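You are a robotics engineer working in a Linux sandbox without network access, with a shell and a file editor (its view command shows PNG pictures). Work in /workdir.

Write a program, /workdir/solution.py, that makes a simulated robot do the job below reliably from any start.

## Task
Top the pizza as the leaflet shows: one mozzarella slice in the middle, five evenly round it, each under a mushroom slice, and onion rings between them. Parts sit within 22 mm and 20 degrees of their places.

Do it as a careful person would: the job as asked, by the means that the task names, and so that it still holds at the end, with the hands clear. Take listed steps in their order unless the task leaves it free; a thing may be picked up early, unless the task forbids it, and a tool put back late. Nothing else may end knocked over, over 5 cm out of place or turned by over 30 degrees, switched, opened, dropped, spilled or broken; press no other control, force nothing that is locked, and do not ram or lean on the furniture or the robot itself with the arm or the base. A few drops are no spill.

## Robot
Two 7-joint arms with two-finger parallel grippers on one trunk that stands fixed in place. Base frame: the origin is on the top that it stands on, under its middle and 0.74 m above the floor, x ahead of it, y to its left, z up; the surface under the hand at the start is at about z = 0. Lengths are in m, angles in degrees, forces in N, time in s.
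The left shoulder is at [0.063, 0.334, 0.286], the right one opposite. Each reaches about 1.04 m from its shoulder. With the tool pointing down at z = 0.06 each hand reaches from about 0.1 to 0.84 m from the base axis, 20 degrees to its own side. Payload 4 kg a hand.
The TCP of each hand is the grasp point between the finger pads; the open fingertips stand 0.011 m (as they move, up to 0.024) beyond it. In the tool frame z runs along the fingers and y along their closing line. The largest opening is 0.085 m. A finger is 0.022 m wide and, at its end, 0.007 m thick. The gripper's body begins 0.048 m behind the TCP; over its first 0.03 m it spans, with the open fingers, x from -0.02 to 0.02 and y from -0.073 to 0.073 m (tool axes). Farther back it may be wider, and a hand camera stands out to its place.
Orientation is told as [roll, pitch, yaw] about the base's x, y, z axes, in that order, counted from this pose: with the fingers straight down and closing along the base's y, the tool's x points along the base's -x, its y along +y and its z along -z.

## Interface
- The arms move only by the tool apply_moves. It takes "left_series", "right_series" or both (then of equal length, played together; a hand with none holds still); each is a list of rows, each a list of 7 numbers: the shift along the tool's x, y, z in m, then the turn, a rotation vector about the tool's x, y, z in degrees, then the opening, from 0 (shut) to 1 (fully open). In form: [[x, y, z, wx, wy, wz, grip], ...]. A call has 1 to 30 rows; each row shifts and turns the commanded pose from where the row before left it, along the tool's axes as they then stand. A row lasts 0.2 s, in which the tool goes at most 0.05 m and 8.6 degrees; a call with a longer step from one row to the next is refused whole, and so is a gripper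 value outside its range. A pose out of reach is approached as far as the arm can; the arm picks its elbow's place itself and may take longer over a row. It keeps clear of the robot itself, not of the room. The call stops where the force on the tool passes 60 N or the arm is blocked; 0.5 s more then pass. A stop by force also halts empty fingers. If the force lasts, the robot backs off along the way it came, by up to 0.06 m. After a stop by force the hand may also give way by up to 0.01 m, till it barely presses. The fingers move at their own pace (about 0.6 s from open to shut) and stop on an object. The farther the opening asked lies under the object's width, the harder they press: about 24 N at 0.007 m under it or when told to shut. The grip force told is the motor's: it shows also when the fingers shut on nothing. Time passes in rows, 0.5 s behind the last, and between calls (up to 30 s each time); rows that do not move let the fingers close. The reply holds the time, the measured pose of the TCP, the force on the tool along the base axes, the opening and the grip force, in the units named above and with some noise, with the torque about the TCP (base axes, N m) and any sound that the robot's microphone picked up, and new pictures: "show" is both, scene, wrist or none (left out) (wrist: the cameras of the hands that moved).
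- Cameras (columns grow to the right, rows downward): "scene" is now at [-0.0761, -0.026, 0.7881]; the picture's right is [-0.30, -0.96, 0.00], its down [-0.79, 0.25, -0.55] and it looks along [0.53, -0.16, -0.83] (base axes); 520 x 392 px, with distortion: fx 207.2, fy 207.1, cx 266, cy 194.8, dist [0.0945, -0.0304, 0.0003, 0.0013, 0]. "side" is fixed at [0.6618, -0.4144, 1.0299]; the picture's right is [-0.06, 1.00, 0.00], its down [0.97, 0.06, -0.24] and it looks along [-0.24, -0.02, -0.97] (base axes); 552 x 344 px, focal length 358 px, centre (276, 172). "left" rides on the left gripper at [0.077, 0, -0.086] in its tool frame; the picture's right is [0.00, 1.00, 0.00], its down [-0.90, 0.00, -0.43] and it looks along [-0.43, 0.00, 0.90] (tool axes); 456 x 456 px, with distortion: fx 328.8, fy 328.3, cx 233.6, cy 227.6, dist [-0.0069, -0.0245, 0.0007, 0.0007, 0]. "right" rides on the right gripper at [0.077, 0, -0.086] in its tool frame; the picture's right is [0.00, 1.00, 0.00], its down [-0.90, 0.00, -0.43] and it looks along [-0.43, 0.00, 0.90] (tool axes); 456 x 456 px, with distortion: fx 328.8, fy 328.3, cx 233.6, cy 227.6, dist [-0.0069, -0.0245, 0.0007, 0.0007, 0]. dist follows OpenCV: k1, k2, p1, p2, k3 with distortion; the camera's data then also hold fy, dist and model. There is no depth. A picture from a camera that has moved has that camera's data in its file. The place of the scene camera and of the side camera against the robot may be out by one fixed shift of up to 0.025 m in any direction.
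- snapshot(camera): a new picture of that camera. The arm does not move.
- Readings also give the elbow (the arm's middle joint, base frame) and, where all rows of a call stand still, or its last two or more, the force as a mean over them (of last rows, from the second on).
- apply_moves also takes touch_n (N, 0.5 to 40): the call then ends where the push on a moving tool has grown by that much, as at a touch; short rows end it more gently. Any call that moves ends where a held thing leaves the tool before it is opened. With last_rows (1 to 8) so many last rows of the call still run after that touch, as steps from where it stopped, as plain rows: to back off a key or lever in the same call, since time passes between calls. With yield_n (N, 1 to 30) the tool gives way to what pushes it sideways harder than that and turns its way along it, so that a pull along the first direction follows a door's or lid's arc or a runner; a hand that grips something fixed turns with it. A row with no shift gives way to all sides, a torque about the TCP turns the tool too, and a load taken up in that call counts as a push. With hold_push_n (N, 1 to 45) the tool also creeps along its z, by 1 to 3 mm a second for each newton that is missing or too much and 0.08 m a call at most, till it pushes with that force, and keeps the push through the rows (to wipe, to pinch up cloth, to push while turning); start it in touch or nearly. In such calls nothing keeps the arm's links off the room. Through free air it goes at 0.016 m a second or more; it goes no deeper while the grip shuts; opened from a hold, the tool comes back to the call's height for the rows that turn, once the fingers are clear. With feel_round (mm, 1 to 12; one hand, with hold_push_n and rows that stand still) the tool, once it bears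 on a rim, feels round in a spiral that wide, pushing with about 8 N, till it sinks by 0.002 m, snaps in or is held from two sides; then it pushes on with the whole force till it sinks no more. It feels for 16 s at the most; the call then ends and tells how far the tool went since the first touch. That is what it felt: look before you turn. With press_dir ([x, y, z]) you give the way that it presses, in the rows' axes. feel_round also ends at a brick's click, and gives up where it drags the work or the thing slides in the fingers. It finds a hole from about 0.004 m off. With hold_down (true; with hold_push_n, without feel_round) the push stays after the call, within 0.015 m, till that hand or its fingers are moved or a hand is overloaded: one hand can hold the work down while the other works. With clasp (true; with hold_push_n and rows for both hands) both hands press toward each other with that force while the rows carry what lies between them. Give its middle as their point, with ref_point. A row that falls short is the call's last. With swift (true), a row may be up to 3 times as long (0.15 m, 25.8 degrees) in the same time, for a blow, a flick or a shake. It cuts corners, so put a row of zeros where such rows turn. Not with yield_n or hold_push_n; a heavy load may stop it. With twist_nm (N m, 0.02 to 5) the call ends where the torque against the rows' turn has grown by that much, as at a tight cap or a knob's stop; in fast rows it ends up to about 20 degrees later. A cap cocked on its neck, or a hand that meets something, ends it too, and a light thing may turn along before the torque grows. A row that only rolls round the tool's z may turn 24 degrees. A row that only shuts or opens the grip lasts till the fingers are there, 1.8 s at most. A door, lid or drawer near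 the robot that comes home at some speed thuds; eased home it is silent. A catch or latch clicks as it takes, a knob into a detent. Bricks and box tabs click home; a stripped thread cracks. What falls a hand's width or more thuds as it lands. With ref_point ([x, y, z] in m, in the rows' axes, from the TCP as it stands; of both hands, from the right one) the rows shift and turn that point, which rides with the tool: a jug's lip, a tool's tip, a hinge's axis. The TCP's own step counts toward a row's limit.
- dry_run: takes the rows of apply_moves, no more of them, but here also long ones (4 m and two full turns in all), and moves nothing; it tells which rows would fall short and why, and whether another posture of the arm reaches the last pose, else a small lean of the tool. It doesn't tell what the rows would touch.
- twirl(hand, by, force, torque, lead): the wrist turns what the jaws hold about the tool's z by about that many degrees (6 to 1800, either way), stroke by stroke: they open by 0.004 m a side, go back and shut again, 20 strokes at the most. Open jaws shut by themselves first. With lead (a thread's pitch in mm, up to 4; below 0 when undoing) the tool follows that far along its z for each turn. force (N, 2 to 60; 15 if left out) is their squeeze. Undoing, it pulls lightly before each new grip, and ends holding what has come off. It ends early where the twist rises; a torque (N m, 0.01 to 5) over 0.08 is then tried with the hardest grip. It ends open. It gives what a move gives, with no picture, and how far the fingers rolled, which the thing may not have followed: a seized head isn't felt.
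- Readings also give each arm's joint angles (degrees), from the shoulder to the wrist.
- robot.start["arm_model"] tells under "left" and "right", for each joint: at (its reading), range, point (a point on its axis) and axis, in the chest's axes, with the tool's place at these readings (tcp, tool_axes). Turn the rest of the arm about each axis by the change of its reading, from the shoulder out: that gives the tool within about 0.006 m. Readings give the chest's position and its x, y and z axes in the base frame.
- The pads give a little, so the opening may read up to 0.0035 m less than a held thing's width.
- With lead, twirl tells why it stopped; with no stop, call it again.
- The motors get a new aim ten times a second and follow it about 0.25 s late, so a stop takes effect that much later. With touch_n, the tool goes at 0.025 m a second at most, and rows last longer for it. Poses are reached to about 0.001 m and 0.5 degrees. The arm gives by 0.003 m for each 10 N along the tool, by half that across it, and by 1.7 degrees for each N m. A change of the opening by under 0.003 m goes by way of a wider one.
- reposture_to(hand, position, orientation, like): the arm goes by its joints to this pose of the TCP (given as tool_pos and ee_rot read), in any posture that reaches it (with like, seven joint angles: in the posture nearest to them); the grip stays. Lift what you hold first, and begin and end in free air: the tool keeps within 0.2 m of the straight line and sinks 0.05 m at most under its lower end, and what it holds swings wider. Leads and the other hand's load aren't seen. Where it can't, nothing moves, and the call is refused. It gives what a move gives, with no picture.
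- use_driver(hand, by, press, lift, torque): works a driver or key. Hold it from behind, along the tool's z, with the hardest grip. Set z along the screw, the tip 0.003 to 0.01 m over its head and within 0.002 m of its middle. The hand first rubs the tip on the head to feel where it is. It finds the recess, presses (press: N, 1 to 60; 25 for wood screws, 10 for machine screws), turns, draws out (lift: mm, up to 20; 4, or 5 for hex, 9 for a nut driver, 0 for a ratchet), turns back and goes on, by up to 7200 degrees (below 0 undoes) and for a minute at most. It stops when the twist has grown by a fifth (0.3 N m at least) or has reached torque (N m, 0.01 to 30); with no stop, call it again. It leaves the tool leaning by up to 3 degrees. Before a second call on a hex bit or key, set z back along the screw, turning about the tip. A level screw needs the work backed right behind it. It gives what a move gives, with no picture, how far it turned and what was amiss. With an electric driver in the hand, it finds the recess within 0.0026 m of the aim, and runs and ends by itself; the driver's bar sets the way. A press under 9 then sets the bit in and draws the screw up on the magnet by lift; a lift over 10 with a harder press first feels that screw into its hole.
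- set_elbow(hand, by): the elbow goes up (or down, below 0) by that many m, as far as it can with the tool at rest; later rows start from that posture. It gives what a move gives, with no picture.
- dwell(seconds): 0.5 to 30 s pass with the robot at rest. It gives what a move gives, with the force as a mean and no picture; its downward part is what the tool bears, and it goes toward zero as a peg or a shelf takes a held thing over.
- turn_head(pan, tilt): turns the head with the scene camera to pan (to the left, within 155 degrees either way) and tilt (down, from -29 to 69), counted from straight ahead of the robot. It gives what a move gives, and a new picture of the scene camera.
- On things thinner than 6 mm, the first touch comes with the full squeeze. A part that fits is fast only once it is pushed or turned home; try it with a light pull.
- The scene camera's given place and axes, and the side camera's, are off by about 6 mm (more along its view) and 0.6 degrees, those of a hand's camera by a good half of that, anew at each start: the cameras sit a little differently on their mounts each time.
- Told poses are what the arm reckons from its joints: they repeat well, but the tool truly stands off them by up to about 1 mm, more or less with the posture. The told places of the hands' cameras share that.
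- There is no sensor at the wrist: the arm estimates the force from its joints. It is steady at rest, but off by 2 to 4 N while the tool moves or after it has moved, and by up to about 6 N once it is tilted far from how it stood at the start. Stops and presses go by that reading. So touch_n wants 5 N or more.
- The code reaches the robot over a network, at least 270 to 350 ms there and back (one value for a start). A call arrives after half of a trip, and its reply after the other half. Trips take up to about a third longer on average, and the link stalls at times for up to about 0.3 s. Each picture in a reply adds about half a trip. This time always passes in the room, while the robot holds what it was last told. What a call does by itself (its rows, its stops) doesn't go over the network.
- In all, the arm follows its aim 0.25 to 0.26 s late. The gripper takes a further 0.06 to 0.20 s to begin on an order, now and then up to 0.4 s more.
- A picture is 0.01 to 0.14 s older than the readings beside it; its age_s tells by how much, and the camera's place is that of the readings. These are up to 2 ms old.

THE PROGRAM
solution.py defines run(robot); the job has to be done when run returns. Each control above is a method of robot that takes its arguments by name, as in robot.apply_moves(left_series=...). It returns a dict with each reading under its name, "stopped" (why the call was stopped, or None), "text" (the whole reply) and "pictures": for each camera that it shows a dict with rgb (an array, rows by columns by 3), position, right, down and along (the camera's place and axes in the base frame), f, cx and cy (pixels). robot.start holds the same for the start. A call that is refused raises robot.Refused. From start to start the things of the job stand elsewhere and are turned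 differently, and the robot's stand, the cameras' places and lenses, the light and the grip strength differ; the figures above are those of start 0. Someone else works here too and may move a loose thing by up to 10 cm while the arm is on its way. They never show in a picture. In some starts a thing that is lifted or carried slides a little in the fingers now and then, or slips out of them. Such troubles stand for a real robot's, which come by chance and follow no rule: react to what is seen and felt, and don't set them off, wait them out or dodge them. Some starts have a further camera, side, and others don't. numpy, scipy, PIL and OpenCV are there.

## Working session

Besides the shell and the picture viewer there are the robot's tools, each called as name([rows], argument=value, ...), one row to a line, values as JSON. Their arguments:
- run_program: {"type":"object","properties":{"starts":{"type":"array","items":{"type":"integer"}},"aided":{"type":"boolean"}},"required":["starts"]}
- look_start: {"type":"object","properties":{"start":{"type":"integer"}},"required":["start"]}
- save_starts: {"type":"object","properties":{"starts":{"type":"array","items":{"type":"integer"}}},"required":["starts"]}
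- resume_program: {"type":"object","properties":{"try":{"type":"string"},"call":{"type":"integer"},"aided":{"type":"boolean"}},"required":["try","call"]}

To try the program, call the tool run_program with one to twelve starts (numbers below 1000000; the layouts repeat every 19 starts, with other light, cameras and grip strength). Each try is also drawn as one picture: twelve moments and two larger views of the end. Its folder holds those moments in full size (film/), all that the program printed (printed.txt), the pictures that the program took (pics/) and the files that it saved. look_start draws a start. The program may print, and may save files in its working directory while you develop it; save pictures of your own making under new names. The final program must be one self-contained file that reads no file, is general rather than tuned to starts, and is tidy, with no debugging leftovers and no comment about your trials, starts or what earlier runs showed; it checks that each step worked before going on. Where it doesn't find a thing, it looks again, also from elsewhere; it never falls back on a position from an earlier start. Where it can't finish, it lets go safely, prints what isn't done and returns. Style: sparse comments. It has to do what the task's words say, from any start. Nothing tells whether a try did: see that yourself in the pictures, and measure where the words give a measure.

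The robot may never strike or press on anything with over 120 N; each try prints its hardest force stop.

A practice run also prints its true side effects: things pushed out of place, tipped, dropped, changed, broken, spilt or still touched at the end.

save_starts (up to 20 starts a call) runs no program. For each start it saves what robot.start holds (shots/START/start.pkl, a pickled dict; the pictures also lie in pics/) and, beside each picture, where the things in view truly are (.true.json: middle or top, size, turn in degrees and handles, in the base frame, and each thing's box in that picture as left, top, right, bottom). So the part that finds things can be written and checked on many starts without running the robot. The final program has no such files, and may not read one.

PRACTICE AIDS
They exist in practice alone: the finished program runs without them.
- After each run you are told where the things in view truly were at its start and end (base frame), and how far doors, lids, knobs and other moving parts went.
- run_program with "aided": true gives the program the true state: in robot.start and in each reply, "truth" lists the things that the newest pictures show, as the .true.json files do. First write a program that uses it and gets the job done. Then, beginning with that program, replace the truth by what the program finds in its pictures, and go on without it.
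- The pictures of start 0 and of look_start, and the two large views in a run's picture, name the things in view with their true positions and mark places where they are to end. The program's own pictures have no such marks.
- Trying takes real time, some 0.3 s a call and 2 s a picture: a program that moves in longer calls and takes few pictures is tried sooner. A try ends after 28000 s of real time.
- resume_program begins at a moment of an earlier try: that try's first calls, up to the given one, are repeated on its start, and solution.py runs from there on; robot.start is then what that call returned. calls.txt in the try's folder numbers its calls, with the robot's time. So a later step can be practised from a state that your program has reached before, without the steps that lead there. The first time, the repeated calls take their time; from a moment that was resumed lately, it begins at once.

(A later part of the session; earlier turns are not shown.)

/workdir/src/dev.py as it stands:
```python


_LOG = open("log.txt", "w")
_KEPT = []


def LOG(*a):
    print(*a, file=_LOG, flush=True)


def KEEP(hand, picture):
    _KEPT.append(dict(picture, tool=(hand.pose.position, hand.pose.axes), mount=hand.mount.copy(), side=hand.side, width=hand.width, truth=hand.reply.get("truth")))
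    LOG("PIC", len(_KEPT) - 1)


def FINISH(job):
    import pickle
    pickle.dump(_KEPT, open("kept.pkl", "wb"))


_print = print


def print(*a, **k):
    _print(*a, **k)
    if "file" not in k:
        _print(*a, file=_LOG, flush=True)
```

```bash
cd /workdir && cat build.sh && cat src/a_head.py && cat src/b_see.py
```

```text
#!/bin/bash
cd /workdir
if [ "$1" = final ]; then cat src/a_head.py src/b_see.py src/c_hand.py src/d_job.py | grep -v '# DEV' > solution.py
else cat src/a_head.py src/b_see.py src/c_hand.py src/d_job.py src/dev.py > solution.py; fi
python3 -m py_compile solution.py && wc -l solution.py
"""Top the pizza as its leaflet shows: mozzarella, then mushrooms, then onion rings."""
from dataclasses import dataclass, replace

import cv2
import numpy as np
from scipy.ndimage import map_coordinates
from scipy.optimize import least_squares, linear_sum_assignment, minimize
from scipy.spatial.transform import Rotation

UP = np.array([0.0, 0.0, 1.0])
TOOL_DOWN = np.diag([-1.0, 1.0, -1.0])

# Sizes of the things, in m.
BOARD_Z, SAUCE_Z, CRUST_Z = 0.012, 0.010, 0.016
SAUCE_R, PAN_R = 0.122, 0.150
STACK_R, RING_R = 0.075, 0.096
LEAFLET_W, LEAFLET_H, LEAFLET_SLOPE = 0.42, 0.297, 60.0


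def unit(degrees):
    a = np.radians(degrees)
    return np.stack([np.cos(a), np.sin(a), 0 * a], -1)


def bearing(v):
    return float(np.degrees(np.arctan2(v[1], v[0])))


def wrap(degrees):
    return (degrees + 180) % 360 - 180


def turn(vector):
    return Rotation.from_rotvec(vector, degrees=True).as_matrix()


def turn_vector(matrix):
    return Rotation.from_matrix(matrix).as_rotvec(degrees=True)


def apart(a, b):
    return float(np.hypot(a[0] - b[0], a[1] - b[1]))


def at_height(p, z):
    return np.array([p[0], p[1], z])


# ---------------------------------------------------------------- shapes

def edge(points):
    """Middles and left normals of a line given in mm; the brighter side is on its left."""
    points = np.asarray(points, float) / 1000
    step = np.diff(points, axis=0)
    normals = np.c_[-step[:, 1], step[:, 0]] / np.linalg.norm(step, axis=1)[:, None]
    return np.c_[points[:-1] + step / 2, np.zeros(len(step)), normals, np.zeros(len(step))]


def arc(centre, a, b, start, end, count, lean=0):
    return (unit(np.linspace(start, end, count + 1)) * [a, b, 0] @ turn(UP * lean).T)[:, :2] + centre


def cheese_edges():
    a = np.linspace(0, 360, 73)
    r = 27 + 0.93 * unit(2 * a + 90)[:, 0] + 0.5 * unit(5 * a + 57)[:, 0]
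    return edge(unit(a)[:, :2] * r[:, None]) - [0, 0, 0.0012, 0, 0, 0]


def mushroom_edges():
    stem = [(-7, -9), (-7, -13), (-7, -17)], [(-5, -19.3), (0, -19.3), (5, -19.3)], [(7, -17), (7, -13), (7, -9)]
    return np.vstack([edge(arc((0, -2.5), 20.5, 20, 5, 175, 26)),
                      edge(arc((-12.6, -3.5), 5.8, 3.1, 360, 0, 14, 25)),
                      edge(arc((12.6, -3.5), 5.8, 3.1, 360, 0, 14, -25)),
                      *map(edge, stem)])


def onion_edges():
    return np.vstack([edge(arc((0, 0), 18.3, 18.3, 0, 360, 40)), edge(arc((0, 0), 14.7, 14.7, 360, 0, 32))])


@dataclass(frozen=True, eq=False)
class Kind:
    name: str
    edges: np.ndarray
    radius: float
    thick: float
    turns: int        # templates tried in a search
    wide: float       # opening to come down round it
    grip: float       # opening asked to hold it
    tip_gap: float    # fingertips above its underside


# The mushroom is soft: its grip is firm enough to stall the fingers and too light to dent it.
CHEESE = Kind("mozzarella slice", cheese_edges(), 0.0275, 0.010, 1, 0.072, 0.0500, 0.0020)
MUSHROOM = Kind("mushroom slice", mushroom_edges(), 0.0228, 0.009, 30, 0.059, 0.0395, 0.0020)
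ONION = Kind("onion ring", onion_edges(), 0.0200, 0.010, 1, 0.056, 0.0350, 0.0030)
KINDS = (CHEESE, MUSHROOM, ONION)


@dataclass(eq=False)
class Part:
    kind: Kind
    top: np.ndarray   # middle of the upper face
    axes: np.ndarray
    score: float = 0.0
    misses: int = 0

    @property
    def yaw(self):
        return bearing(self.axes[:, 0])

    @property
    def tilt(self):
        return float(np.degrees(np.arccos(np.clip(self.axes[2, 2], -1, 1))))

    def edges(self):
        return self.top + self.kind.edges[:, :3] @ self.axes.T, self.kind.edges[:, 3:] @ self.axes.T

    def moved(self, rotation, shift):
        return replace(self, top=rotation @ self.top + shift, axes=rotation @ self.axes)


# ---------------------------------------------------------------- pictures

class View:
    def __init__(self, picture, tool_axes=np.eye(3), mount=np.zeros(6)):
        self.lens = picture
        self.tool_axes = tool_axes
        self.told = (np.array(picture["position"], float),
                     np.array([picture[k] for k in ("right", "down", "along")], float).T)
        self.position, self.axes = self.pose(mount)
        rgb = cv2.GaussianBlur(picture["rgb"].astype(np.float32), (0, 0), 0.7)
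        r, g, b = cv2.split(rgb)
        self.light = np.log(0.25 * r + 0.35 * g + 0.4 * b + 20)
        self.red = (r - g) / (r + g + 30)
        self.pale = (b + 5) / (np.maximum(r, g) + 30)

    def pose(self, mount):
        """The camera's place and axes, corrected by its mount's shift (m) and turn (degrees)."""
        position, axes = self.told
        return position + self.tool_axes @ mount[:3], turn(self.tool_axes @ mount[3:]) @ axes

    def project(self, points):
        c = (points - self.position) @ self.axes
        depth = np.maximum(c[..., 2], 1e-6)
        x, y = c[..., 0] / depth, c[..., 1] / depth
        r2 = x * x + y * y
        k1, k2, p1, p2, k3 = self.lens.get("dist", np.zeros(5))
        gain = 1 + r2 * (k1 + r2 * (k2 + r2 * k3))
        u = self.lens["f"] * (x * gain + 2 * p1 * x * y + p2 * (r2 + 2 * x * x)) + self.lens["cx"]
        v = self.lens.get("fy", self.lens["f"]) * (y * gain + p1 * (r2 + 2 * y * y) + 2 * p2 * x * y) + self.lens["cy"]
        rows, columns = self.light.shape
        return u, v, (r2 < 2.8) & (u > 1) & (v > 1) & (u < columns - 2) & (v < rows - 2)

    def sample(self, image, points):
        u, v, inside = self.project(points)
        return map_coordinates(image, [v * inside, u * inside], order=1), inside


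def grid(centre, z, half, step):
    ticks = np.arange(-round(half / step), round(half / step) + 1) * step
    x, y = np.meshgrid(centre[0] + ticks, centre[1] + ticks)
    return np.dstack([x, y, np.full_like(x, z)])


def slopes(view, image, points, soft):
    """Directions in which a picture gets brighter, on a grid of points."""
    flat, inside = view.sample(image, points)
    gy, gx = np.gradient(cv2.GaussianBlur(flat, (0, 0), 0.7))
    weight = cv2.erode(inside.astype(np.float32), np.ones((7, 7))) / (np.hypot(gx, gy) + soft)
    return np.dstack([gx * weight, gy * weight]).astype(np.float32)


def correlate(field, edges, step, yaw=0):
    rotation = turn(UP * yaw)
    points, normals = edges[:, :3] @ rotation.T / step, edges[:, 3:] @ rotation.T
    half = int(np.abs(points).max()) + 4
    kernel = np.zeros((2 * half + 1, 2 * half + 1, 2), np.float32)
    cells = np.rint(points).astype(int) + half
    np.add.at(kernel, (cells[:, 1], cells[:, 0]), normals[:, :2] / len(edges))
    padded = cv2.copyMakeBorder(field, half, half, half, half, cv2.BORDER_CONSTANT)
    return cv2.matchTemplate(padded, cv2.GaussianBlur(kernel, (0, 0), 0.8), cv2.TM_CCORR)


def peaks(score, least, spacing, most):
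    score = score.copy()
    for _ in range(most):
        row, column = np.unravel_index(score.argmax(), score.shape)
        if score[row, column] < least:
            return
        yield row, column
        cv2.circle(score, (int(column), int(row)), int(spacing), -1.0, -1)


def nearest_edges(view, image, points, normals, reach):
    """Per point: how far along its normal the picture rises most, and by how much per mm."""
    offsets = np.linspace(-reach, reach, 25)
    step = offsets[1] - offsets[0]
    profile, inside = view.sample(image, points[:, None] + offsets[:, None] * normals[:, None])
    rise = np.gradient(profile, axis=1) * 0.001 / step
    best = (rise * (1 - 0.4 * (offsets / reach) ** 2)).argmax(1)
    i, k = np.arange(len(points)), np.clip(best, 1, len(offsets) - 2)
    before, top, after = rise[i, k - 1], rise[i, k], rise[i, k + 1]
    fine = np.clip(0.5 * (after - before) / np.maximum(2 * top - before - after, 1e-6), -1, 1)
    return offsets[k] + fine * step, np.where(inside.all(1) & (best == k), top, 0)


def agreement(part, view):
    """How well the picture's edges follow the part's, from -1 to 1."""
    points, normals = part.edges()
    step = max(0.0006, np.linalg.norm(view.position - part.top) / view.lens["f"])
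    rises = []
    for way in (normals, np.cross(normals, part.axes[:, 2])):
        ahead, inside = view.sample(view.light, points + step * way)
        behind, also = view.sample(view.light, points - step * way)
        rises.append((ahead - behind) * inside * also)
    return float(np.mean(rises[0] / (np.hypot(*rises) + 0.03)))


def fit(part, views, free=False):
    """Draws the part onto its edges in the views; a free fit also finds its height and slant."""
    points, normals = part.kind.edges[:, :3], part.kind.edges[:, 3:]
    give = np.array([30, 30, 20, 30, 30, 40] if free else [30, 30, 0.1, 0.01, 0.01, 40])

    def posed(q):
        return replace(part, top=part.top + q[:3] / 1000, axes=turn([q[3], q[4], 0]) @ turn(UP * q[5]) @ part.axes)

    def misfit(q):
        trial, out = posed(q), [q / give]
        for view, rays, weight in found:
            camera, ways = (view.position - trial.top) @ trial.axes, rays @ trial.axes
            hits = camera + ways * ((points[:, 2] - camera[2]) / ways[:, 2])[:, None]
            error = ((hits - points) * normals).sum(1) / 0.0004
            out.append(weight * error / (1 + error ** 2) ** 0.25)
        return np.concatenate(out)

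    q = np.zeros(6)
    for reach in (0.005,) * free + (0.0035, 0.0025, 0.0018):
        (places, ways), found = posed(q).edges(), []
        for view in views:
            offset, rise = nearest_edges(view, view.light, places, ways, reach)
            found.append((view, places + offset[:, None] * ways - view.position, np.clip(rise / 0.1, 0, 1)))
        q = least_squares(misfit, q, method="lm", max_nfev=80, xtol=1e-4, ftol=1e-4).x
    return replace(posed(q), score=float(np.mean([agreement(posed(q), view) for view in views])), misses=0)


def with_turn(part, views):
    """Finds how a slice of cheese is turned from the slight waves of its outline."""
    model = np.hypot(*CHEESE.edges[:, :2].T)
    angles = np.degrees(np.arctan2(CHEESE.edges[:, 1], CHEESE.edges[:, 0]))
    yaws, misfit = np.arange(0, 360, 3), 0
    for view in views:
        offset, rise = nearest_edges(view, view.light, *part.edges(), 0.003)
        weight = np.clip(rise / 0.1, 0, 1)[:, None]
        basis = weight * np.c_[np.ones_like(angles), unit(angles)[:, :2]]
        rest = weight * ((model - offset)[:, None] - np.interp(angles[:, None] - yaws, angles, model, period=360))
        rest -= basis @ np.linalg.lstsq(basis, rest, rcond=None)[0]
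        misfit = misfit + np.minimum(np.abs(rest), 0.001).sum(0)
    return fit(replace(part, axes=part.axes @ turn(UP * yaws[misfit.argmin()])), views)


def find_parts(view, kind, centre, z, half, least=0.5):
    """Parts of a kind that lie about level, their tops near height z, within half of centre."""
    step = 0.0012
    points = grid(centre, z, half + 0.032, step)
    field = slopes(view, view.light, points, 0.025)
    yaws = np.arange(kind.turns) * 360 / kind.turns
    scores = np.array([correlate(field, kind.edges, step, yaw) for yaw in yaws])
    parts = []
    for row, column in peaks(scores.max(0), 0.25, 0.018 / step, 12):
        part = Part(kind, at_height(points[row, column], z), turn(UP * yaws[scores[:, row, column].argmax()]))
        part = fit(part, [view])
        if kind is CHEESE and part.score > 0.3:
            part = with_turn(part, [view])
        if part.score >= least and all(apart(part.top, other.top) > 0.015 for other in parts):
            parts.append(part)
    return parts


def onto_level(view, points, z):
    """Where the camera's rays through the points meet the level z."""
    rays = points - view.position
    return view.position + rays * (z - view.position[2]) / rays[..., 2:]


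def find_strays(views, kind, centre, half):
    """Parts of a kind at any height and slant, from views of different sides."""
    step, centre = 0.0015, at_height(centre, 0.02)
    plane = grid(centre, centre[2], half + 0.04, step)
    fields = [slopes(view, view.light, plane, 0.025) for view in views]
    places = np.array([grid(centre, z, half, step) for z in np.arange(0.008, 0.046, 0.003)])
    cells = [np.clip(np.rint((onto_level(view, places, centre[2]) - plane[0, 0]) / step).astype(int), 0, len(plane) - 1)
             for view in views]
    cells = [cell[..., 1] * len(plane) + cell[..., 0] for cell in cells]
    slants = [np.zeros(3), *(17 * unit(np.arange(0, 360, 60))), *(33 * unit(np.arange(0, 360, 30)))]
    shapes = [turn(slant) @ turn(UP * 360 * i / kind.turns) for slant in slants for i in range(kind.turns)]
    best, which = np.zeros(places.shape[:3], np.float32), np.zeros(places.shape[:3], int)
    for number, axes in enumerate(shapes):
        score = 0
        for view, field, cell in zip(views, fields, cells):
            points, normals = Part(kind, centre, axes).edges()
            outline = np.c_[onto_level(view, points, centre[2]) - centre, normals]
            score = score + correlate(field, outline, step).ravel()[cell] / len(views)
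        which[score > best] = number
        best = np.maximum(best, score)
    parts = []
    for row, column in peaks(best.max(0), 0.2, 0.012 / step, 10):
        layer = best[:, row, column].argmax()
        part = Part(kind, places[layer, row, column], shapes[which[layer, row, column]])
        part = fit(part, views, free=True)
        if kind is CHEESE and part.score > 0.3:
            part = fit(with_turn(part, views), views, free=True)
        parts.append(part)
    return distinct(parts)


def distinct(parts):
    kept = []
    for part in sorted(parts, key=lambda part: -part.score):
        if all(np.linalg.norm(part.top - other.top) > 0.008 for other in kept):
            kept.append(part)
    return kept


SAUCE_EDGE = edge(arc((0, 0), SAUCE_R * 1000, SAUCE_R * 1000, 0, 360, 180))


def sauce_edge(view, centre, reach):
    """Outward offsets of the sauce's edge from where it should be, and where that edge is clear."""
    points, inward = at_height(centre, SAUCE_Z + 0.001) + SAUCE_EDGE[:, :3], SAUCE_EDGE[:, 3:]
    offset, rise = nearest_edges(view, view.red, points, inward, reach)
    places = points + offset[:, None] * inward
    brighter = view.sample(view.light, places - 0.005 * inward)[0] - view.sample(view.light, places + 0.005 * inward)[0]
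    return -offset, (rise > 0.02) & (brighter > 0.1)


def find_pizza(view, near, half, step=0.003):
    """The pizza's middle and the share of the sauce's edge that was seen."""
    points = grid(near, SAUCE_Z, half + SAUCE_R, step)
    score = correlate(slopes(view, view.red, points, 0.03), SAUCE_EDGE, step)
    centre = points[np.unravel_index(score.argmax(), score.shape)]
    outward = -SAUCE_EDGE[:, 3:5]
    for reach in (0.012, 0.008):
        offset, clear = sauce_edge(view, centre, reach)
        if clear.sum() < 20:
            return centre, 0.0
        shift = least_squares(lambda q: (outward @ q[:2] + q[2] - offset)[clear], np.zeros(3),
                              loss="soft_l1", f_scale=0.002).x
        centre = centre + [shift[0], shift[1], 0]
    return centre, float(np.mean(clear & (np.abs(outward @ shift[:2] + shift[2] - offset) < 0.005)))


@dataclass
class Leaflet:
    foot: np.ndarray  # middle of its lower edge
    facing: float     # the way that its reader looks, in degrees

    def points(self, right, up):
        rise = unit(self.facing) * np.cos(np.radians(LEAFLET_SLOPE)) + UP * np.sin(np.radians(LEAFLET_SLOPE))
        return self.foot + np.multiply.outer(right, unit(self.facing - 90)) + np.multiply.outer(up, rise)


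def find_leaflet(view, pizza):
    """Fits the leaflet by its red drawings and by its lower border against the table."""
    drawings = np.array([(-0.150, 0.172), (-0.049, 0.172), (0.052, 0.172), (0.151, 0.172),
                         (-0.150, 0.050), (-0.024, 0.066), (0.127, 0.060)])
    spots = (drawings[:, None] + 0.022 * unit(np.arange(0, 360, 60))[:, :2]).reshape(-1, 2)
    w, along, up = LEAFLET_W / 2, np.linspace(-0.19, 0.19, 24), np.linspace(0.01, 0.12, 6)

    def border(inset):
        return np.vstack([np.c_[along, 0 * along + inset], np.c_[0 * up + w - inset, up], np.c_[0 * up - w + inset, up]])

    marks = [spots, border(0.006), border(-0.008), np.c_[along, 0 * along + 0.122]]
    cuts = np.cumsum([len(m) for m in marks])[:-1]
    marks = np.vstack(marks)

    def leaflet(q):
        return Leaflet(at_height(pizza, 0) + unit(q[0]) * q[1] / 100 + unit(q[0] - 90) * q[2] / 100, q[0])

    def likeness(points):
        red, inside = view.sample(view.red, points)
        red = np.split(np.clip(red, 0, 0.3) * inside, cuts, -1)
        pale = np.split(view.sample(view.pale, points)[0] * inside, cuts, -1)
        return np.minimum(red[0].mean(-1) - (red[1].mean(-1) + red[3].mean(-1)) / 2, 0.2), (pale[1] - pale[2]).mean(-1)

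    places = np.array([(d, s) for d in np.arange(15, 32) for s in np.arange(-14, 15, 2)], float)
    tries = []
    for facing in np.arange(0.0, 360, 3):
        shifts = (places[:, :1] * unit(facing) + places[:, 1:] * unit(facing - 90)) / 100
        score = sum(likeness(leaflet([facing, 0, 0]).points(*marks.T) + shifts[:, None]))
        tries.append((score.max(), facing, *places[score.argmax()]))
    start = np.array(max(tries)[1:])
    best = minimize(lambda q: -sum(likeness(leaflet(q).points(*marks.T))), start, method="Nelder-Mead",
                    options={"initial_simplex": np.vstack([start, start + np.eye(3)])}).x
    return leaflet(best), min(likeness(leaflet(best).points(*marks.T)))
```

```bash
cd /workdir && cat src/c_hand.py && cat src/d_job.py && cat src/dev.py
```

```text
# ---------------------------------------------------------------- arms

FULL_OPENING = 0.085
PAD_HALF, PAD_THICK = 0.011, 0.007
HAND_BALLS = np.array([(0.077, 0, -0.095, 0.040), (0.060, 0, -0.170, 0.050), (0, 0, -0.150, 0.048),
                       (0, 0.050, -0.068, 0.026), (0, -0.050, -0.068, 0.026),
                       (0, 0.034, 0, 0.016), (0, -0.034, 0, 0.016), (0, 0, -0.230, 0.048)])


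def tip_length(opening):
    """How far the fingertips stand beyond the TCP; they swing forward as they close."""
    return np.sqrt(0.05715 ** 2 - (opening / 2 - 0.005) ** 2) - 0.0325


def fingertips(position, axes, opening):
    corners = [(x, side * (opening / 2 + y), tip_length(opening))
               for side in (-1, 1) for y in (0, PAD_THICK) for x in (-PAD_HALF, 0, PAD_HALF)]
    return position + np.array(corners) @ axes.T


def lean_and_yaw(axes):
    """Splits a tool orientation into its lean (a level rotation vector) and its yaw."""
    across = np.cross(-UP, axes[:, 2])
    lean = across / max(np.linalg.norm(across), 1e-9) * np.degrees(np.arccos(np.clip(-axes[2, 2], -1, 1)))
    return lean, bearing(-(turn(-lean) @ axes)[:, 0])


@dataclass(eq=False)
class Pose:
    position: np.ndarray
    axes: np.ndarray
    twist: float      # the wrist's winding: 0 with the camera on the side away from the shoulder

    def raised(self, by):
        return Pose(self.position + UP * by, self.axes, self.twist)


class Hand:
    def __init__(self, robot, side):
        self.robot, self.side = robot, side
        model = robot.start["arm_model"][side]
        points = np.array(model["point"])
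        self.shoulder = points[1] + robot.start["chest position"]
        self.upper = np.linalg.norm(points[3] - points[1])
        self.fore = np.linalg.norm(points[5] - points[3])
        self.length = np.linalg.norm(model["tcp"] - points[5])
        self.winding = -np.sign(np.array(model["axis"][6]) @ np.array(model["tool_axes"])[:, 2])
        self.mount = np.zeros(6)
        self.calibrated = False
        self.rest = None
        self.read(robot.start)
        self.opening = FULL_OPENING

    def read(self, reply):
        self.reply = reply
        position = np.array(reply[self.side + "_tool_pos"], float)
        axes = Rotation.from_euler("xyz", reply[self.side + "_ee_rot"], degrees=True).as_matrix() @ TOOL_DOWN
        self.pose = self.wound(position, axes, self.winding * reply[self.side + "_joint angles"][6])
        self.width = reply[self.side + "_width"]
        self.squeeze = reply[self.side + "_gripper_force"]
        self.elbow = np.array(reply[self.side + "_elbow"], float)

    def wound(self, position, axes, near=0.0):
        twist = lean_and_yaw(axes)[1] - bearing(position - self.shoulder) - 180
        return Pose(position, axes, near + wrap(twist - near))

    def upright(self, position, twist):
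        yaw = bearing(position - self.shoulder) + 180 + twist
        return Pose(position, turn(UP * yaw) @ TOOL_DOWN, twist)

    def easy(self, wrists, outward):
        """Whether the elbow keeps off its stops and the upper arm leans outward, away from its dead point."""
        line = wrists - self.shoulder
        span = np.linalg.norm(line, axis=-1)
        spread = np.arccos(np.clip((self.upper ** 2 + span ** 2 - self.fore ** 2) / (2 * self.upper * span), -1, 1))
        return (span > 0.254) & (span < 0.712) & (np.degrees(np.arctan2(line[..., 2], line @ outward) + spread) < 82)

    def in_reach(self, pose, pivot):
        """Leans a pose about the pivot by the least that makes it easy for the arm; None if no lean does."""
        wrist, azimuth = pose.position - self.length * pose.axes[:, 2], bearing(pivot - self.shoulder)
        if self.easy(wrist, unit(azimuth)):
            return pose, 0.0
        leans = np.arange(-40, 40.1, 0.25)
        turns = Rotation.from_rotvec(np.outer(leans, unit(azimuth + 90)), degrees=True)
        good = leans[self.easy(pivot + turns.apply(wrist - pivot), unit(azimuth))]
        if not len(good):
            return None, 90.0
        lean = good[np.abs(good).argmin()]
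        rotation = turn(unit(azimuth + 90) * lean)
        return self.wound(pivot + rotation @ (pose.position - pivot), rotation @ pose.axes, pose.twist), abs(lean)

    def eased(self, pose):
        return self.in_reach(pose, pose.position)[0] or pose

    def span(self, pose):
        return np.linalg.norm(pose.position - self.length * pose.axes[:, 2] - self.shoulder)

    def balls(self, pose, swivels=(0.0,)):
        """The hand and arm as spheres (x, y, z, radius), the elbow up or swung by the given angles."""
        out = [np.c_[pose.position + HAND_BALLS[:, :3] @ pose.axes.T, HAND_BALLS[:, 3]]]
        wrist = pose.position - self.length * pose.axes[:, 2]
        span = np.linalg.norm(wrist - self.shoulder)
        line = (wrist - self.shoulder) / span
        along = (self.upper ** 2 - self.fore ** 2 + span ** 2) / (2 * span)
        high = (UP - line * line[2]) / np.sqrt(1 - line[2] ** 2)
        for cos, sin, _ in unit(np.array(swivels)):
            elbow = self.shoulder + line * along + np.sqrt(max(self.upper ** 2 - along ** 2, 0)) * (
                high * cos + np.cross(line, high) * sin)
            out.append(np.c_[np.linspace(wrist, elbow, 5), np.full(5, 0.05)])
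            out.append(np.c_[np.linspace(elbow, self.shoulder, 6)[1:-1], np.full(4, 0.05)])
        return np.vstack(out)

    def between(self, start, end, share):
        """A pose on the way, which bends round the shoulder; the wrist never winds past its stop."""
        def mixed(measure):
            return (1 - share) * measure(start) + share * measure(end)

        point = mixed(lambda p: p.position)
        radius = max(apart(point, self.shoulder), min(0.3, *(apart(p.position, self.shoulder) for p in (start, end))))
        azimuth = mixed(lambda p: bearing(p.position - self.shoulder))
        pose = self.upright(at_height(self.shoulder + radius * unit(azimuth), point[2]), mixed(lambda p: p.twist))
        pose.axes = turn(mixed(lambda p: lean_and_yaw(p.axes)[0])) @ pose.axes
        return self.eased(pose)

    def path(self, start, *stops, pace=0.04):
        """Poses a row apart through the stops, gentle at each leg's ends."""
        poses = []
        for end in stops:
            marks = np.linspace(0, 1, 13)
            trial = [start] + [self.between(start, end, s) for s in marks[1:-1]] + [end]
            rows = np.cumsum([0] + [1e-6 + max(np.linalg.norm(b.position - a.position) / pace,
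                                               np.linalg.norm(turn_vector(a.axes.T @ b.axes)) / 7.2)
                                    for a, b in zip(trial, trial[1:])])
            steps = np.r_[0.5, np.ones(int(rows[-1])), 0.5]
            shares = np.interp(np.cumsum(steps)[:-1] / steps.sum() * rows[-1], rows, marks)
            poses += [self.between(start, end, s) for s in shares] + [end]
            start = end
        return poses

    def row(self, start, end):
        shift, spin = start.axes.T @ (end.position - start.position), turn_vector(start.axes.T @ end.axes)
        return [*map(float, np.r_[shift, spin]), self.opening / FULL_OPENING]

    def can_follow(self, poses):
        picked = poses[::-1][::1 + len(poses) // 30][::-1]
        try:
            reply = self.robot.dry_run(**{self.side + "_series": list(map(self.row, [self.pose] + picked, picked))})
        except self.robot.Refused:
            return True
        LOG("dry run:", reply["text"][-130:])  # DEV
        return "fall short" not in reply["text"]

    def go(self, *stops, pace=0.04, opening=None, look=False, **options):
        """Moves through the stops and tells whether it arrived."""
        if opening is not None and abs(opening - self.opening) > 0.004:
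            self.opening = opening
        poses = self.path(self.pose, *stops, pace=pace)
        poses += poses[-1:] * look
        while poses:
            last, rows = self.pose, []
            while poses and len(rows) < 30:
                shift, spin = poses[0].position - last.position, turn_vector(last.axes.T @ poses[0].axes)
                share = 1 / np.ceil(max(np.linalg.norm(shift) / 0.049, np.linalg.norm(spin) / 8.5, 1))
                step = poses.pop(0) if share == 1 else Pose(last.position + share * shift, last.axes @ turn(share * spin), 0)
                rows.append(self.row(last, step))
                last = step
            extra = {"show": "wrist"} if look and not poses else {}
            self.read(self.robot.apply_moves(**{self.side + "_series": rows}, **extra, **options))
            miss = np.linalg.norm(self.pose.position - last.position), np.linalg.norm(turn_vector(self.pose.axes.T @ last.axes))
            LOG(self.side, "at", (last.position * 1000).round(), "tw %.0f" % last.twist, "miss", ((self.pose.position - last.position) * 1000).round(1), "%.1f" % miss[1], "q", np.round(self.reply[self.side + "_joint angles"]).astype(int), "sw %.0f" % self.swivel(), "t", self.reply["clock"], self.reply["stopped"] or "")  # DEV
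            if self.reply["stopped"] or miss[0] > 0.008 or miss[1] > 3:
                LOG("FAILED MOVE", self.reply["text"][-300:].replace("\n", " "))  # DEV
                return False
        return True

    def set_fingers(self, opening):
        self.opening = opening
        self.read(self.robot.apply_moves(**{self.side + "_series": [[0.0] * 6 + [opening / FULL_OPENING]]}))
        if abs(self.width - opening) > 0.0015 and (self.squeeze < 2 or self.width < opening):
            self.read(self.robot.dwell(seconds=0.7))

    def holds(self, kind):
        return self.squeeze > 1.5 and self.opening + 0.0008 < self.width < 2 * kind.radius + 0.004

    def view(self):
        picture = self.reply["pictures"].pop(self.side, None) or self.robot.snapshot(camera=self.side)["pictures"][self.side]
        KEEP(self, picture)  # DEV
        return View(picture, self.pose.axes, self.mount)

    def swivel(self):
        """The angle by which the elbow is swung aside from its highest place."""
        line = self.pose.position - self.length * self.pose.axes[:, 2] - self.shoulder
        out, high = np.cross(line, self.elbow - self.shoulder), np.cross(line, UP)
        return np.degrees(np.arccos(np.clip(out @ high / np.linalg.norm(out) / np.linalg.norm(high), -1, 1)))

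    def lift_elbow(self):
        if self.swivel() > 10:
            self.read(self.robot.set_elbow(hand=self.side, by=0.3))
            LOG("elbow", np.round(self.reply[self.side + "_joint angles"]).astype(int), "sw %.0f" % self.swivel(), self.reply["clock"])  # DEV

    def calibrate(self, views, sightings):
        """Finds the camera's true mount from level parts seen in several views: [{view number: top}]."""
        rays = [(k, i, (top - views[i].position) @ views[i].axes, top[2])
                for k, seen in enumerate(sightings) for i, top in seen.items()]

        def misfit(q):
            poses = [view.pose(np.r_[q[:3] / 1000, q[3:6]]) for view in views]
            out = [q[:3] / 4, q[3:6] / 0.4]
            for k, i, ray, z in rays:
                position, way = poses[i][0], poses[i][1] @ ray
                hit = position + way * (z - position[2]) / way[2]
                out.append((hit[:2] * 1000 - q[6 + 2 * k:8 + 2 * k]) / 0.4)
            return np.concatenate(out)

        start = np.r_[np.zeros(6), np.ravel([np.mean(list(seen.values()), 0)[:2] * 1000 for seen in sightings])]
        result = least_squares(misfit, start, loss="soft_l1", f_scale=2.0)
        LOG("calibration", result.x[:6].round(2), len(rays), "rms %.2f" % (0.4 * np.sqrt(np.mean(result.fun[6:] ** 2))))  # DEV
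        if np.median(np.abs(result.fun[6:])) < 2 and np.abs(result.x[:3]).max() < 16:
            self.mount = np.r_[result.x[:3] / 1000, result.x[3:6]]
            self.calibrated = True


# ---------------------------------------------------------------- the job

SURE = 0.68           # least score of a part that counts as seen
LOOK_FROM = 0.23      # TCP's distance from what it surveys


class Stuck(Exception):
    pass


@dataclass(eq=False)
class Slot:
    step: int
    kind: Kind
    radius: float
    angle: float      # from the far side of the pizza, as the leaflet's reader sees it
    yaw: float
    support: float


SLOTS = ([Slot(0, CHEESE, 0, 0, -90, SAUCE_Z)]
         + [Slot(1, CHEESE, STACK_R, 72 * i, -90, SAUCE_Z) for i in range(5)]
         + [Slot(2, MUSHROOM, STACK_R, 72 * i, 72 * i - 90, SAUCE_Z + CHEESE.thick) for i in range(5)]
         + [Slot(3, ONION, RING_R, 72 * i + 36, 0, SAUCE_Z) for i in range(5)])


@dataclass(eq=False)
class Plan:
    cost: float
    hand: Hand
    part: Part
    slot: Slot
    pick: Pose
    place: Pose


def level(part, z):
    return Part(part.kind, at_height(part.top, z), turn(UP * part.yaw), part.score)


def lowest(part):
    return part.top[2] - part.kind.thick * part.axes[2, 2] - part.kind.radius * np.sin(np.radians(part.tilt))


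def in_tool(part, pose):
    return part.moved(pose.axes.T, -pose.axes.T @ pose.position)


class Job:
    def __init__(self, robot):
        self.robot = robot
        self.hands = [Hand(robot, "left"), Hand(robot, "right")]
        self.hand = None
        self.parts = []
        self.held = None
        self.pizza = self.leaflet = None
        self.phase = 0.0
        self.scene_error = np.zeros(3)
        self.boards = {}

    # ------------------------------------------------------------ the room

    def other(self, hand):
        return self.hands[hand is self.hands[0]]

    def room(self, hand, pose, other=None):
        """The arm's least distance from the leaflet, the wall behind it, the head's mast and the other arm."""
        balls = hand.balls(pose, (0, -18, 18))
        centres, radii = balls[:, :3], balls[:, 3]
        local = (centres - self.leaflet.foot) @ turn(UP * self.leaflet.facing)
        sin, cos = np.sin(np.radians(LEAFLET_SLOPE)), np.cos(np.radians(LEAFLET_SLOPE))
        outside = np.c_[local[:, 2] * cos - local[:, 0] * sin, np.abs(local[:, 1]) - LEAFLET_W / 2]
        leaflet = np.maximum(np.linalg.norm(np.maximum(outside, 0), axis=1), local[:, 2] - LEAFLET_H * sin)
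        wall = 0.22 - local[:, 0]
        mast = np.hypot(centres[:, 0] + 0.07 * centres[:, 2], centres[:, 1]) - 0.035
        gap = (np.minimum(np.minimum(leaflet, wall), mast) - radii).min()
        if other is not None:
            gap = min(gap, (np.linalg.norm(centres[:, None] - other[:, :3], axis=2) - radii[:, None] - other[:, 3]).min())
        return float(gap)

    def resting_balls(self, hand):
        idle = self.other(hand)
        return idle.balls(idle.rest)

    def room_along(self, hand, poses):
        other = self.resting_balls(hand)
        return min(self.room(hand, pose, other) for pose in poses[::-2])

    def choose_rest(self, hand):
        """A place to wait, far from the work and reached without touching anything."""
        work = np.array([self.pizza, *self.boards.values()])
        choices = []
        for azimuth in range(-100, 101, 5):
< truncated lines 316-548 >
...slot in empty if slot.step == empty[0].step]

    def loose(self, kind):
        placed = [self.filling(slot) for slot in SLOTS]
        return [part for part in self.parts if part.kind is kind and part not in placed]

    def finger_room(self, pose, part):
        """Free distance beside fingers that touch the part."""
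        tips = fingertips(pose.position, pose.axes, 2 * part.kind.radius)
        gap = 0.03
        for other in self.parts:
            if other is not part and other.top[2] > tips[:, 2].min():
                gap = min(gap, np.linalg.norm((tips - other.top)[:, :2], axis=1).min() - other.kind.radius)
        out = np.linalg.norm((tips - self.pizza)[:, :2], axis=1)
        if tips[:, 2].min() < CRUST_Z:
            gap = min(gap, max(np.min(np.maximum(SAUCE_R + 0.008 - out, out - PAN_R)), 0.001))
        return float(gap)

    def grasp(self, hand, part, angle, near=0.0):
        """The pose that grips the part across the given angle of its own, and the lean that this takes."""
        kind = part.kind
        axes = part.axes @ turn(UP * angle) @ TOOL_DOWN
        tip = part.top - part.axes[:, 2] * (kind.thick - kind.tip_gap)
        pose, lean = hand.in_reach(hand.wound(tip - axes[:, 2] * tip_length(2 * kind.radius), axes, near), tip)
        if pose is None:
            return None, lean
        depth = ((fingertips(pose.position, pose.axes, 2 * kind.radius) - tip) @ part.axes[:, 2]).min()
        return pose.raised(max(0.0, -depth - 0.0005)), lean

    def setdown(self, hand, held, goal, near=0.0):
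        """The pose that leaves a held part (given in the tool's axes) just over its goal."""
        axes = goal.axes @ held.axes.T
        pose, lean = hand.in_reach(hand.wound(goal.top - axes @ held.top, axes, near), goal.top)
        if pose is None:
            return None, lean
        support = goal.top[2] - goal.kind.thick
        low = min(lowest(held.moved(pose.axes, pose.position)),
                  fingertips(pose.position, pose.axes, 2 * goal.kind.radius + 0.006)[:, 2].min() - 0.001)
        return pose.raised(support + 0.0007 - low), lean

    def strain(self, hand, pose, part):
        """What speaks against working on the part in this pose."""
        gap, beside = self.room(hand, pose, self.resting_balls(hand)), self.finger_room(pose, part)
        if gap < 0.004:
            return np.inf
        return (max(0, 0.035 - gap) * 150 + max(0, 0.012 - beside) * 300 + max(0, 0.004 - beside) * 3000
                + (abs(pose.twist) / 150) ** 2 + (max(0, abs(pose.twist) - 145) / 12) ** 2
                + max(0, hand.span(pose) - 0.62) * 30)

    def plans(self, parts, slots):
        found = []
        for hand in self.hands:
            for part in parts:
                angles = (-90, 90) if part.kind is MUSHROOM else range(0, 360, 15)
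                picks = []
                for angle in angles:
                    pick, lean = self.grasp(hand, part, angle)
                    askew = 90 if pick is None else abs(np.degrees(np.arcsin(pick.axes[:, 1] @ part.axes[:, 2])))
                    if lean < 22 and askew < 7:
                        picks.append((self.strain(hand, pick, part) + lean / 3 + askew ** 2 / 2, pick))
                picks = [choice for choice in picks if choice[0] < np.inf]
                known, self.parts = self.parts, [other for other in self.parts if other is not part]
                for slot in slots:
                    goal = self.target(slot)
                    if part.kind is ONION:
                        pairs = [(cost, pick, angle) for cost, pick in sorted(picks, key=lambda c: c[0])[:4]
                                 for angle in (-90, 90, -75, 105, 75, -105)]
                    else:
                        pairs = [(cost, pick, None) for cost, pick in picks]
                    for cost, pick, angle in pairs:
                        held = in_tool(part, pick)
                        if angle is not None:
                            goal.axes = turn(UP * (self.phase + slot.angle + angle + bearing(held.axes[0] * [-1, -1, 0]) * -1))
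                        place, lean = self.setdown(hand, held, goal)
                        if lean < 30:
                            total = (cost + self.strain(hand, place, goal) + lean / 5 + (lean / 12) ** 2
                                     + abs(place.twist - pick.twist) / 100 + 2.5 * (hand is not self.hand))
                            if total < np.inf:
                                found.append(Plan(total, hand, part, slot, pick, place))
                self.parts = known
        return sorted(found, key=lambda plan: plan.cost)

    def choose(self, parts, slots):
        """The best plan that the arm can follow; pairs that leave nothing awkward for later go first."""
        plans = self.plans(parts, slots)
        table = np.full((len(parts), len(slots)), 100.0)
        for plan in plans[::-1]:
            table[parts.index(plan.part), slots.index(plan.slot)] = min(plan.cost, 99)
        pairs = set(zip(*linear_sum_assignment(table)))
        plans.sort(key=lambda p: p.cost + 3 * ((parts.index(p.part), slots.index(p.slot)) not in pairs))
        refused = []
        for plan in plans:
            hand = plan.hand
            if len(refused) > 14:
                break
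            if any(old.hand is hand and old.part is plan.part and abs(old.pick.twist - plan.pick.twist) < 25
                   and old.slot is plan.slot for old in refused):
                continue
            carry = hand.path(plan.pick, *self.carry_stops(hand, plan.pick, plan.place, in_tool(plan.part, plan.pick)), plan.place)
            gap, stops = self.route(hand, hand.pose, plan.pick)
            if min(gap, self.room_along(hand, carry)) > 0.003:
                self.use(hand)
                if hand.can_follow(hand.path(hand.pose, *stops) + carry):
                    return plan
            refused.append(plan)
        return None

    def carry_stops(self, hand, start, end, held):
        """Carries low, just over the things that lie about."""
        clear = max([BOARD_Z + CHEESE.thick] + [part.top[2] for part in self.parts]) + 0.013
        stops = [pose.raised(max(0.012, clear - lowest(held.moved(pose.axes, pose.position)))) for pose in (start, end)]
        return [hand.eased(pose) for pose in stops]

    # ------------------------------------------------------------ handling

    def sight(self, view, part, reach):
        """The part as the view shows it near where it was, or None."""
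        again = fit(part, [view])
        if again.score < 0.8:
            near = [p for p in find_parts(view, part.kind, part.top, part.top[2], reach) if apart(p.top, part.top) < reach]
            again = max([again] + near, key=lambda p: p.score)
        return again if again.score > 0.6 else None

    def pick(self, plan):
        hand, part, pose = plan.hand, plan.part, plan.pick
        kind = part.kind
        angle = bearing(-(part.axes.T @ pose.axes)[:, 0])
        opening = float(np.clip(2 * kind.radius + self.finger_room(pose, part), 2 * kind.radius + 0.007, kind.wide))
        for attempt in range(4):
            hover = pose.raised(kind.thick + 0.009)
            if not (hand.go(hover, pace=0.02, look=True) if attempt else self.travel(hand, hover, look=True, opening=opening)):
                return False
            view = hand.view()
            seen = self.sight(view, part, 0.02)
            self.parts.remove(part)
            if seen is None:
                print("the %s is no longer where it was" % kind.name)
                self.survey(part.top)
                return False
            free = fit(seen, [view], 0.01, 10)  # DEV
            LOG("   hover", ((seen.top - part.top) * 1000).round(1), "%.1f" % wrap(seen.yaw - part.yaw), "score %.2f" % seen.score, "free dz %.1f tilt %.1f" % (1000 * (free.top[2] - seen.top[2]), free.tilt))  # DEV
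            if kind is not MUSHROOM:
                angle -= wrap(seen.yaw - part.yaw)
            shift, part = apart(seen.top, part.top), seen
            self.parts.append(part)
            pose = self.grasp(hand, part, angle, pose.twist)[0]
            if pose is None:
                return False
            if shift < 0.004:
                break
        if not hand.go(pose.raised(kind.thick + 0.004), pose, pace=0.008):
            return False
        hand.set_fingers(kind.grip)
        LOG("   grip", hand.width, hand.squeeze)  # DEV
        if not hand.holds(kind):
            hand.set_fingers(opening)
            return False
        self.parts.remove(part)
        self.held = in_tool(part, hand.pose)
        self.held.top[1] = 0.0
        return True

    def place(self, plan):
        hand, slot, kind = plan.hand, plan.slot, plan.slot.kind
        pose = plan.place
        stops = self.carry_stops(hand, hand.pose, pose, self.held)
        for attempt in range(5):
            arrived = hand.go(*stops, pace=0.03, look=True)
            LOG("   carried", hand.width, hand.squeeze)  # DEV
            if not hand.holds(kind):
                return False
            view = hand.view()
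            expected = self.held.moved(hand.pose.axes, hand.pose.position)
            seen = self.sight(view, expected, 0.025)
            if seen is not None:
                free = fit(seen, [view], 0.01, 15)  # DEV
                LOG("   in hand", (hand.pose.axes.T @ (seen.top - expected.top) * 1000).round(1), "%.1f" % wrap(seen.yaw - expected.yaw), "score %.2f" % seen.score, "free dz %.1f tilt %.1f sc %.2f" % (1000 * (free.top[2] - seen.top[2]), free.tilt, free.score))  # DEV
                if kind is ONION:
                    seen.axes = expected.axes
                self.held = in_tool(seen, hand.pose)
            else:
                LOG("   in hand: NOT SEEN")  # DEV
            moved = False
            if arrived and not self.pizza_unmoved(view):
                moved = self.refind_pizza(hand)
            goal = self.target(slot)
            if kind is ONION:
                goal.axes = turn(UP * self.held.moved(pose.axes, pose.position).yaw)
            pose = self.setdown(hand, self.held, goal, pose.twist)[0]
            if pose is None:
                raise Stuck("the pizza is out of reach")
            stops = self.carry_stops(hand, pose, pose, self.held)[1:]
            if arrived and not moved and apart(pose.position, hand.pose.position) < 0.012:
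                break
        hand.go(pose.raised(0.012), pose, pace=0.008)
        LOG("   set", hand.width, hand.squeeze)  # DEV
        landed = hand.holds(kind)
        hand.set_fingers(2 * kind.radius + 0.008)
        if landed:
            self.parts.append(goal)
        return landed

    def refind_pizza(self, hand):
        """Looks for the pizza from higher up with the part in the hand; tells whether it had moved."""
        before = self.pizza
        above = hand.pose.raised(0.08)
        hand.go(hand.eased(above), pace=0.03, look=True)
        centre, share = find_pizza(hand.view(), self.pizza, 0.16)
        LOG("refind", (centre * 1000).round(1), "share %.2f" % share)  # DEV
        if share > 0.2:
            self.follow_pizza(centre)
        return apart(before, self.pizza) > 0.008

    def step_clear(self):
        hand = self.hand
        if hand is not None and hand.pose.position[2] < 0.07:
            above = hand.pose.raised(0.03)
            hand.go(above, pace=0.02)

    def search(self, kind):
        """Looks for parts of a kind: on their board, then all round the pizza."""
        spots = [self.boards[kind]] * 2 if kind in self.boards else []
        spots += [self.pizza + radius * unit(self.phase + a) for radius in (0.22, 0.4) for a in (90, -90, 135, -135, 180, 60, -60)]
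        for i, spot in enumerate(spots):
            self.survey(spot, aside=i == 1)
            if self.loose(kind):
                return True
        return False

    def work(self):
        self.find_workplace()
        for hand in self.hands:
            hand.rest = self.choose_rest(hand)
        for hand in self.hands:
            hand.lift_elbow()
            self.park(hand)
        if CHEESE in self.boards:
            self.survey(self.boards[CHEESE])
        rough = self.pizza
        self.check_pizza()
        if apart(rough, self.pizza) < 0.04:
            self.scene_error = at_height(self.pizza - rough, 0)
            self.leaflet.foot = self.leaflet.foot + self.scene_error
            self.boards = {kind: spot + self.scene_error for kind, spot in self.boards.items()}
        failures = 0
        for _ in range(60):
            slots = self.open_slots()
            if not slots:
                return
            kind = slots[0].kind
            if not self.loose(kind) and not self.search(kind):
                raise Stuck("no further %s was found" % kind.name)
            parts = self.loose(kind)
            plan = self.choose([part for part in parts if self.on_pizza(part)] or parts, slots)
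            if plan is None:
                raise Stuck("no %s can be reached" % kind.name)
            LOG("PLAN", plan.hand.side, kind.name, (plan.part.top * 1000).round(), "slot", plan.slot.step, plan.slot.angle, "twist %.0f %.0f" % (plan.pick.twist, plan.place.twist), "lean %.1f %.1f" % (np.linalg.norm(lean_and_yaw(plan.pick.axes)[0]), np.linalg.norm(lean_and_yaw(plan.place.axes)[0])), "cost %.1f" % plan.cost)  # DEV
            if not plan.hand.calibrated and not self.on_pizza(plan.part) and not getattr(plan.hand, "tried", False):
                plan.hand.tried = True
                self.survey(np.mean([part.top for part in parts], 0))
                continue
            if not self.pick(plan):
                failures += 1
                if failures > 8:
                    raise Stuck("the parts could not be gripped")
                continue
            if not self.place(plan):
                print("the %s slipped out of the fingers" % kind.name)
                spot = self.held.moved(plan.hand.pose.axes, plan.hand.pose.position).top
                plan.hand.set_fingers(kind.wide)
                self.survey(spot)
            self.held = None
            self.check_pizza()
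            plan.hand.lift_elbow()


def run(robot):
    job = Job(robot)
    try:
        job.work()
        print("The pizza is topped.")
    except Stuck as reason:
        print("Not finished:", reason)
    finally:  # DEV
        FINISH(job)  # DEV
    if job.hand is not None:
        job.park(job.hand)


_LOG = open("log.txt", "w")
_KEPT = []


def LOG(*a):
    print(*a, file=_LOG, flush=True)


def KEEP(hand, picture):
    _KEPT.append(dict(picture, tool=(hand.pose.position, hand.pose.axes), mount=hand.mount.copy(), side=hand.side, width=hand.width, truth=hand.reply.get("truth")))
    LOG("PIC", len(_KEPT) - 1)


def FINISH(job):
    import pickle
    pickle.dump(_KEPT, open("kept.pkl", "wb"))


_print = print


def print(*a, **k):
    _print(*a, **k)
    if "file" not in k:
        _print(*a, file=_LOG, flush=True)
```

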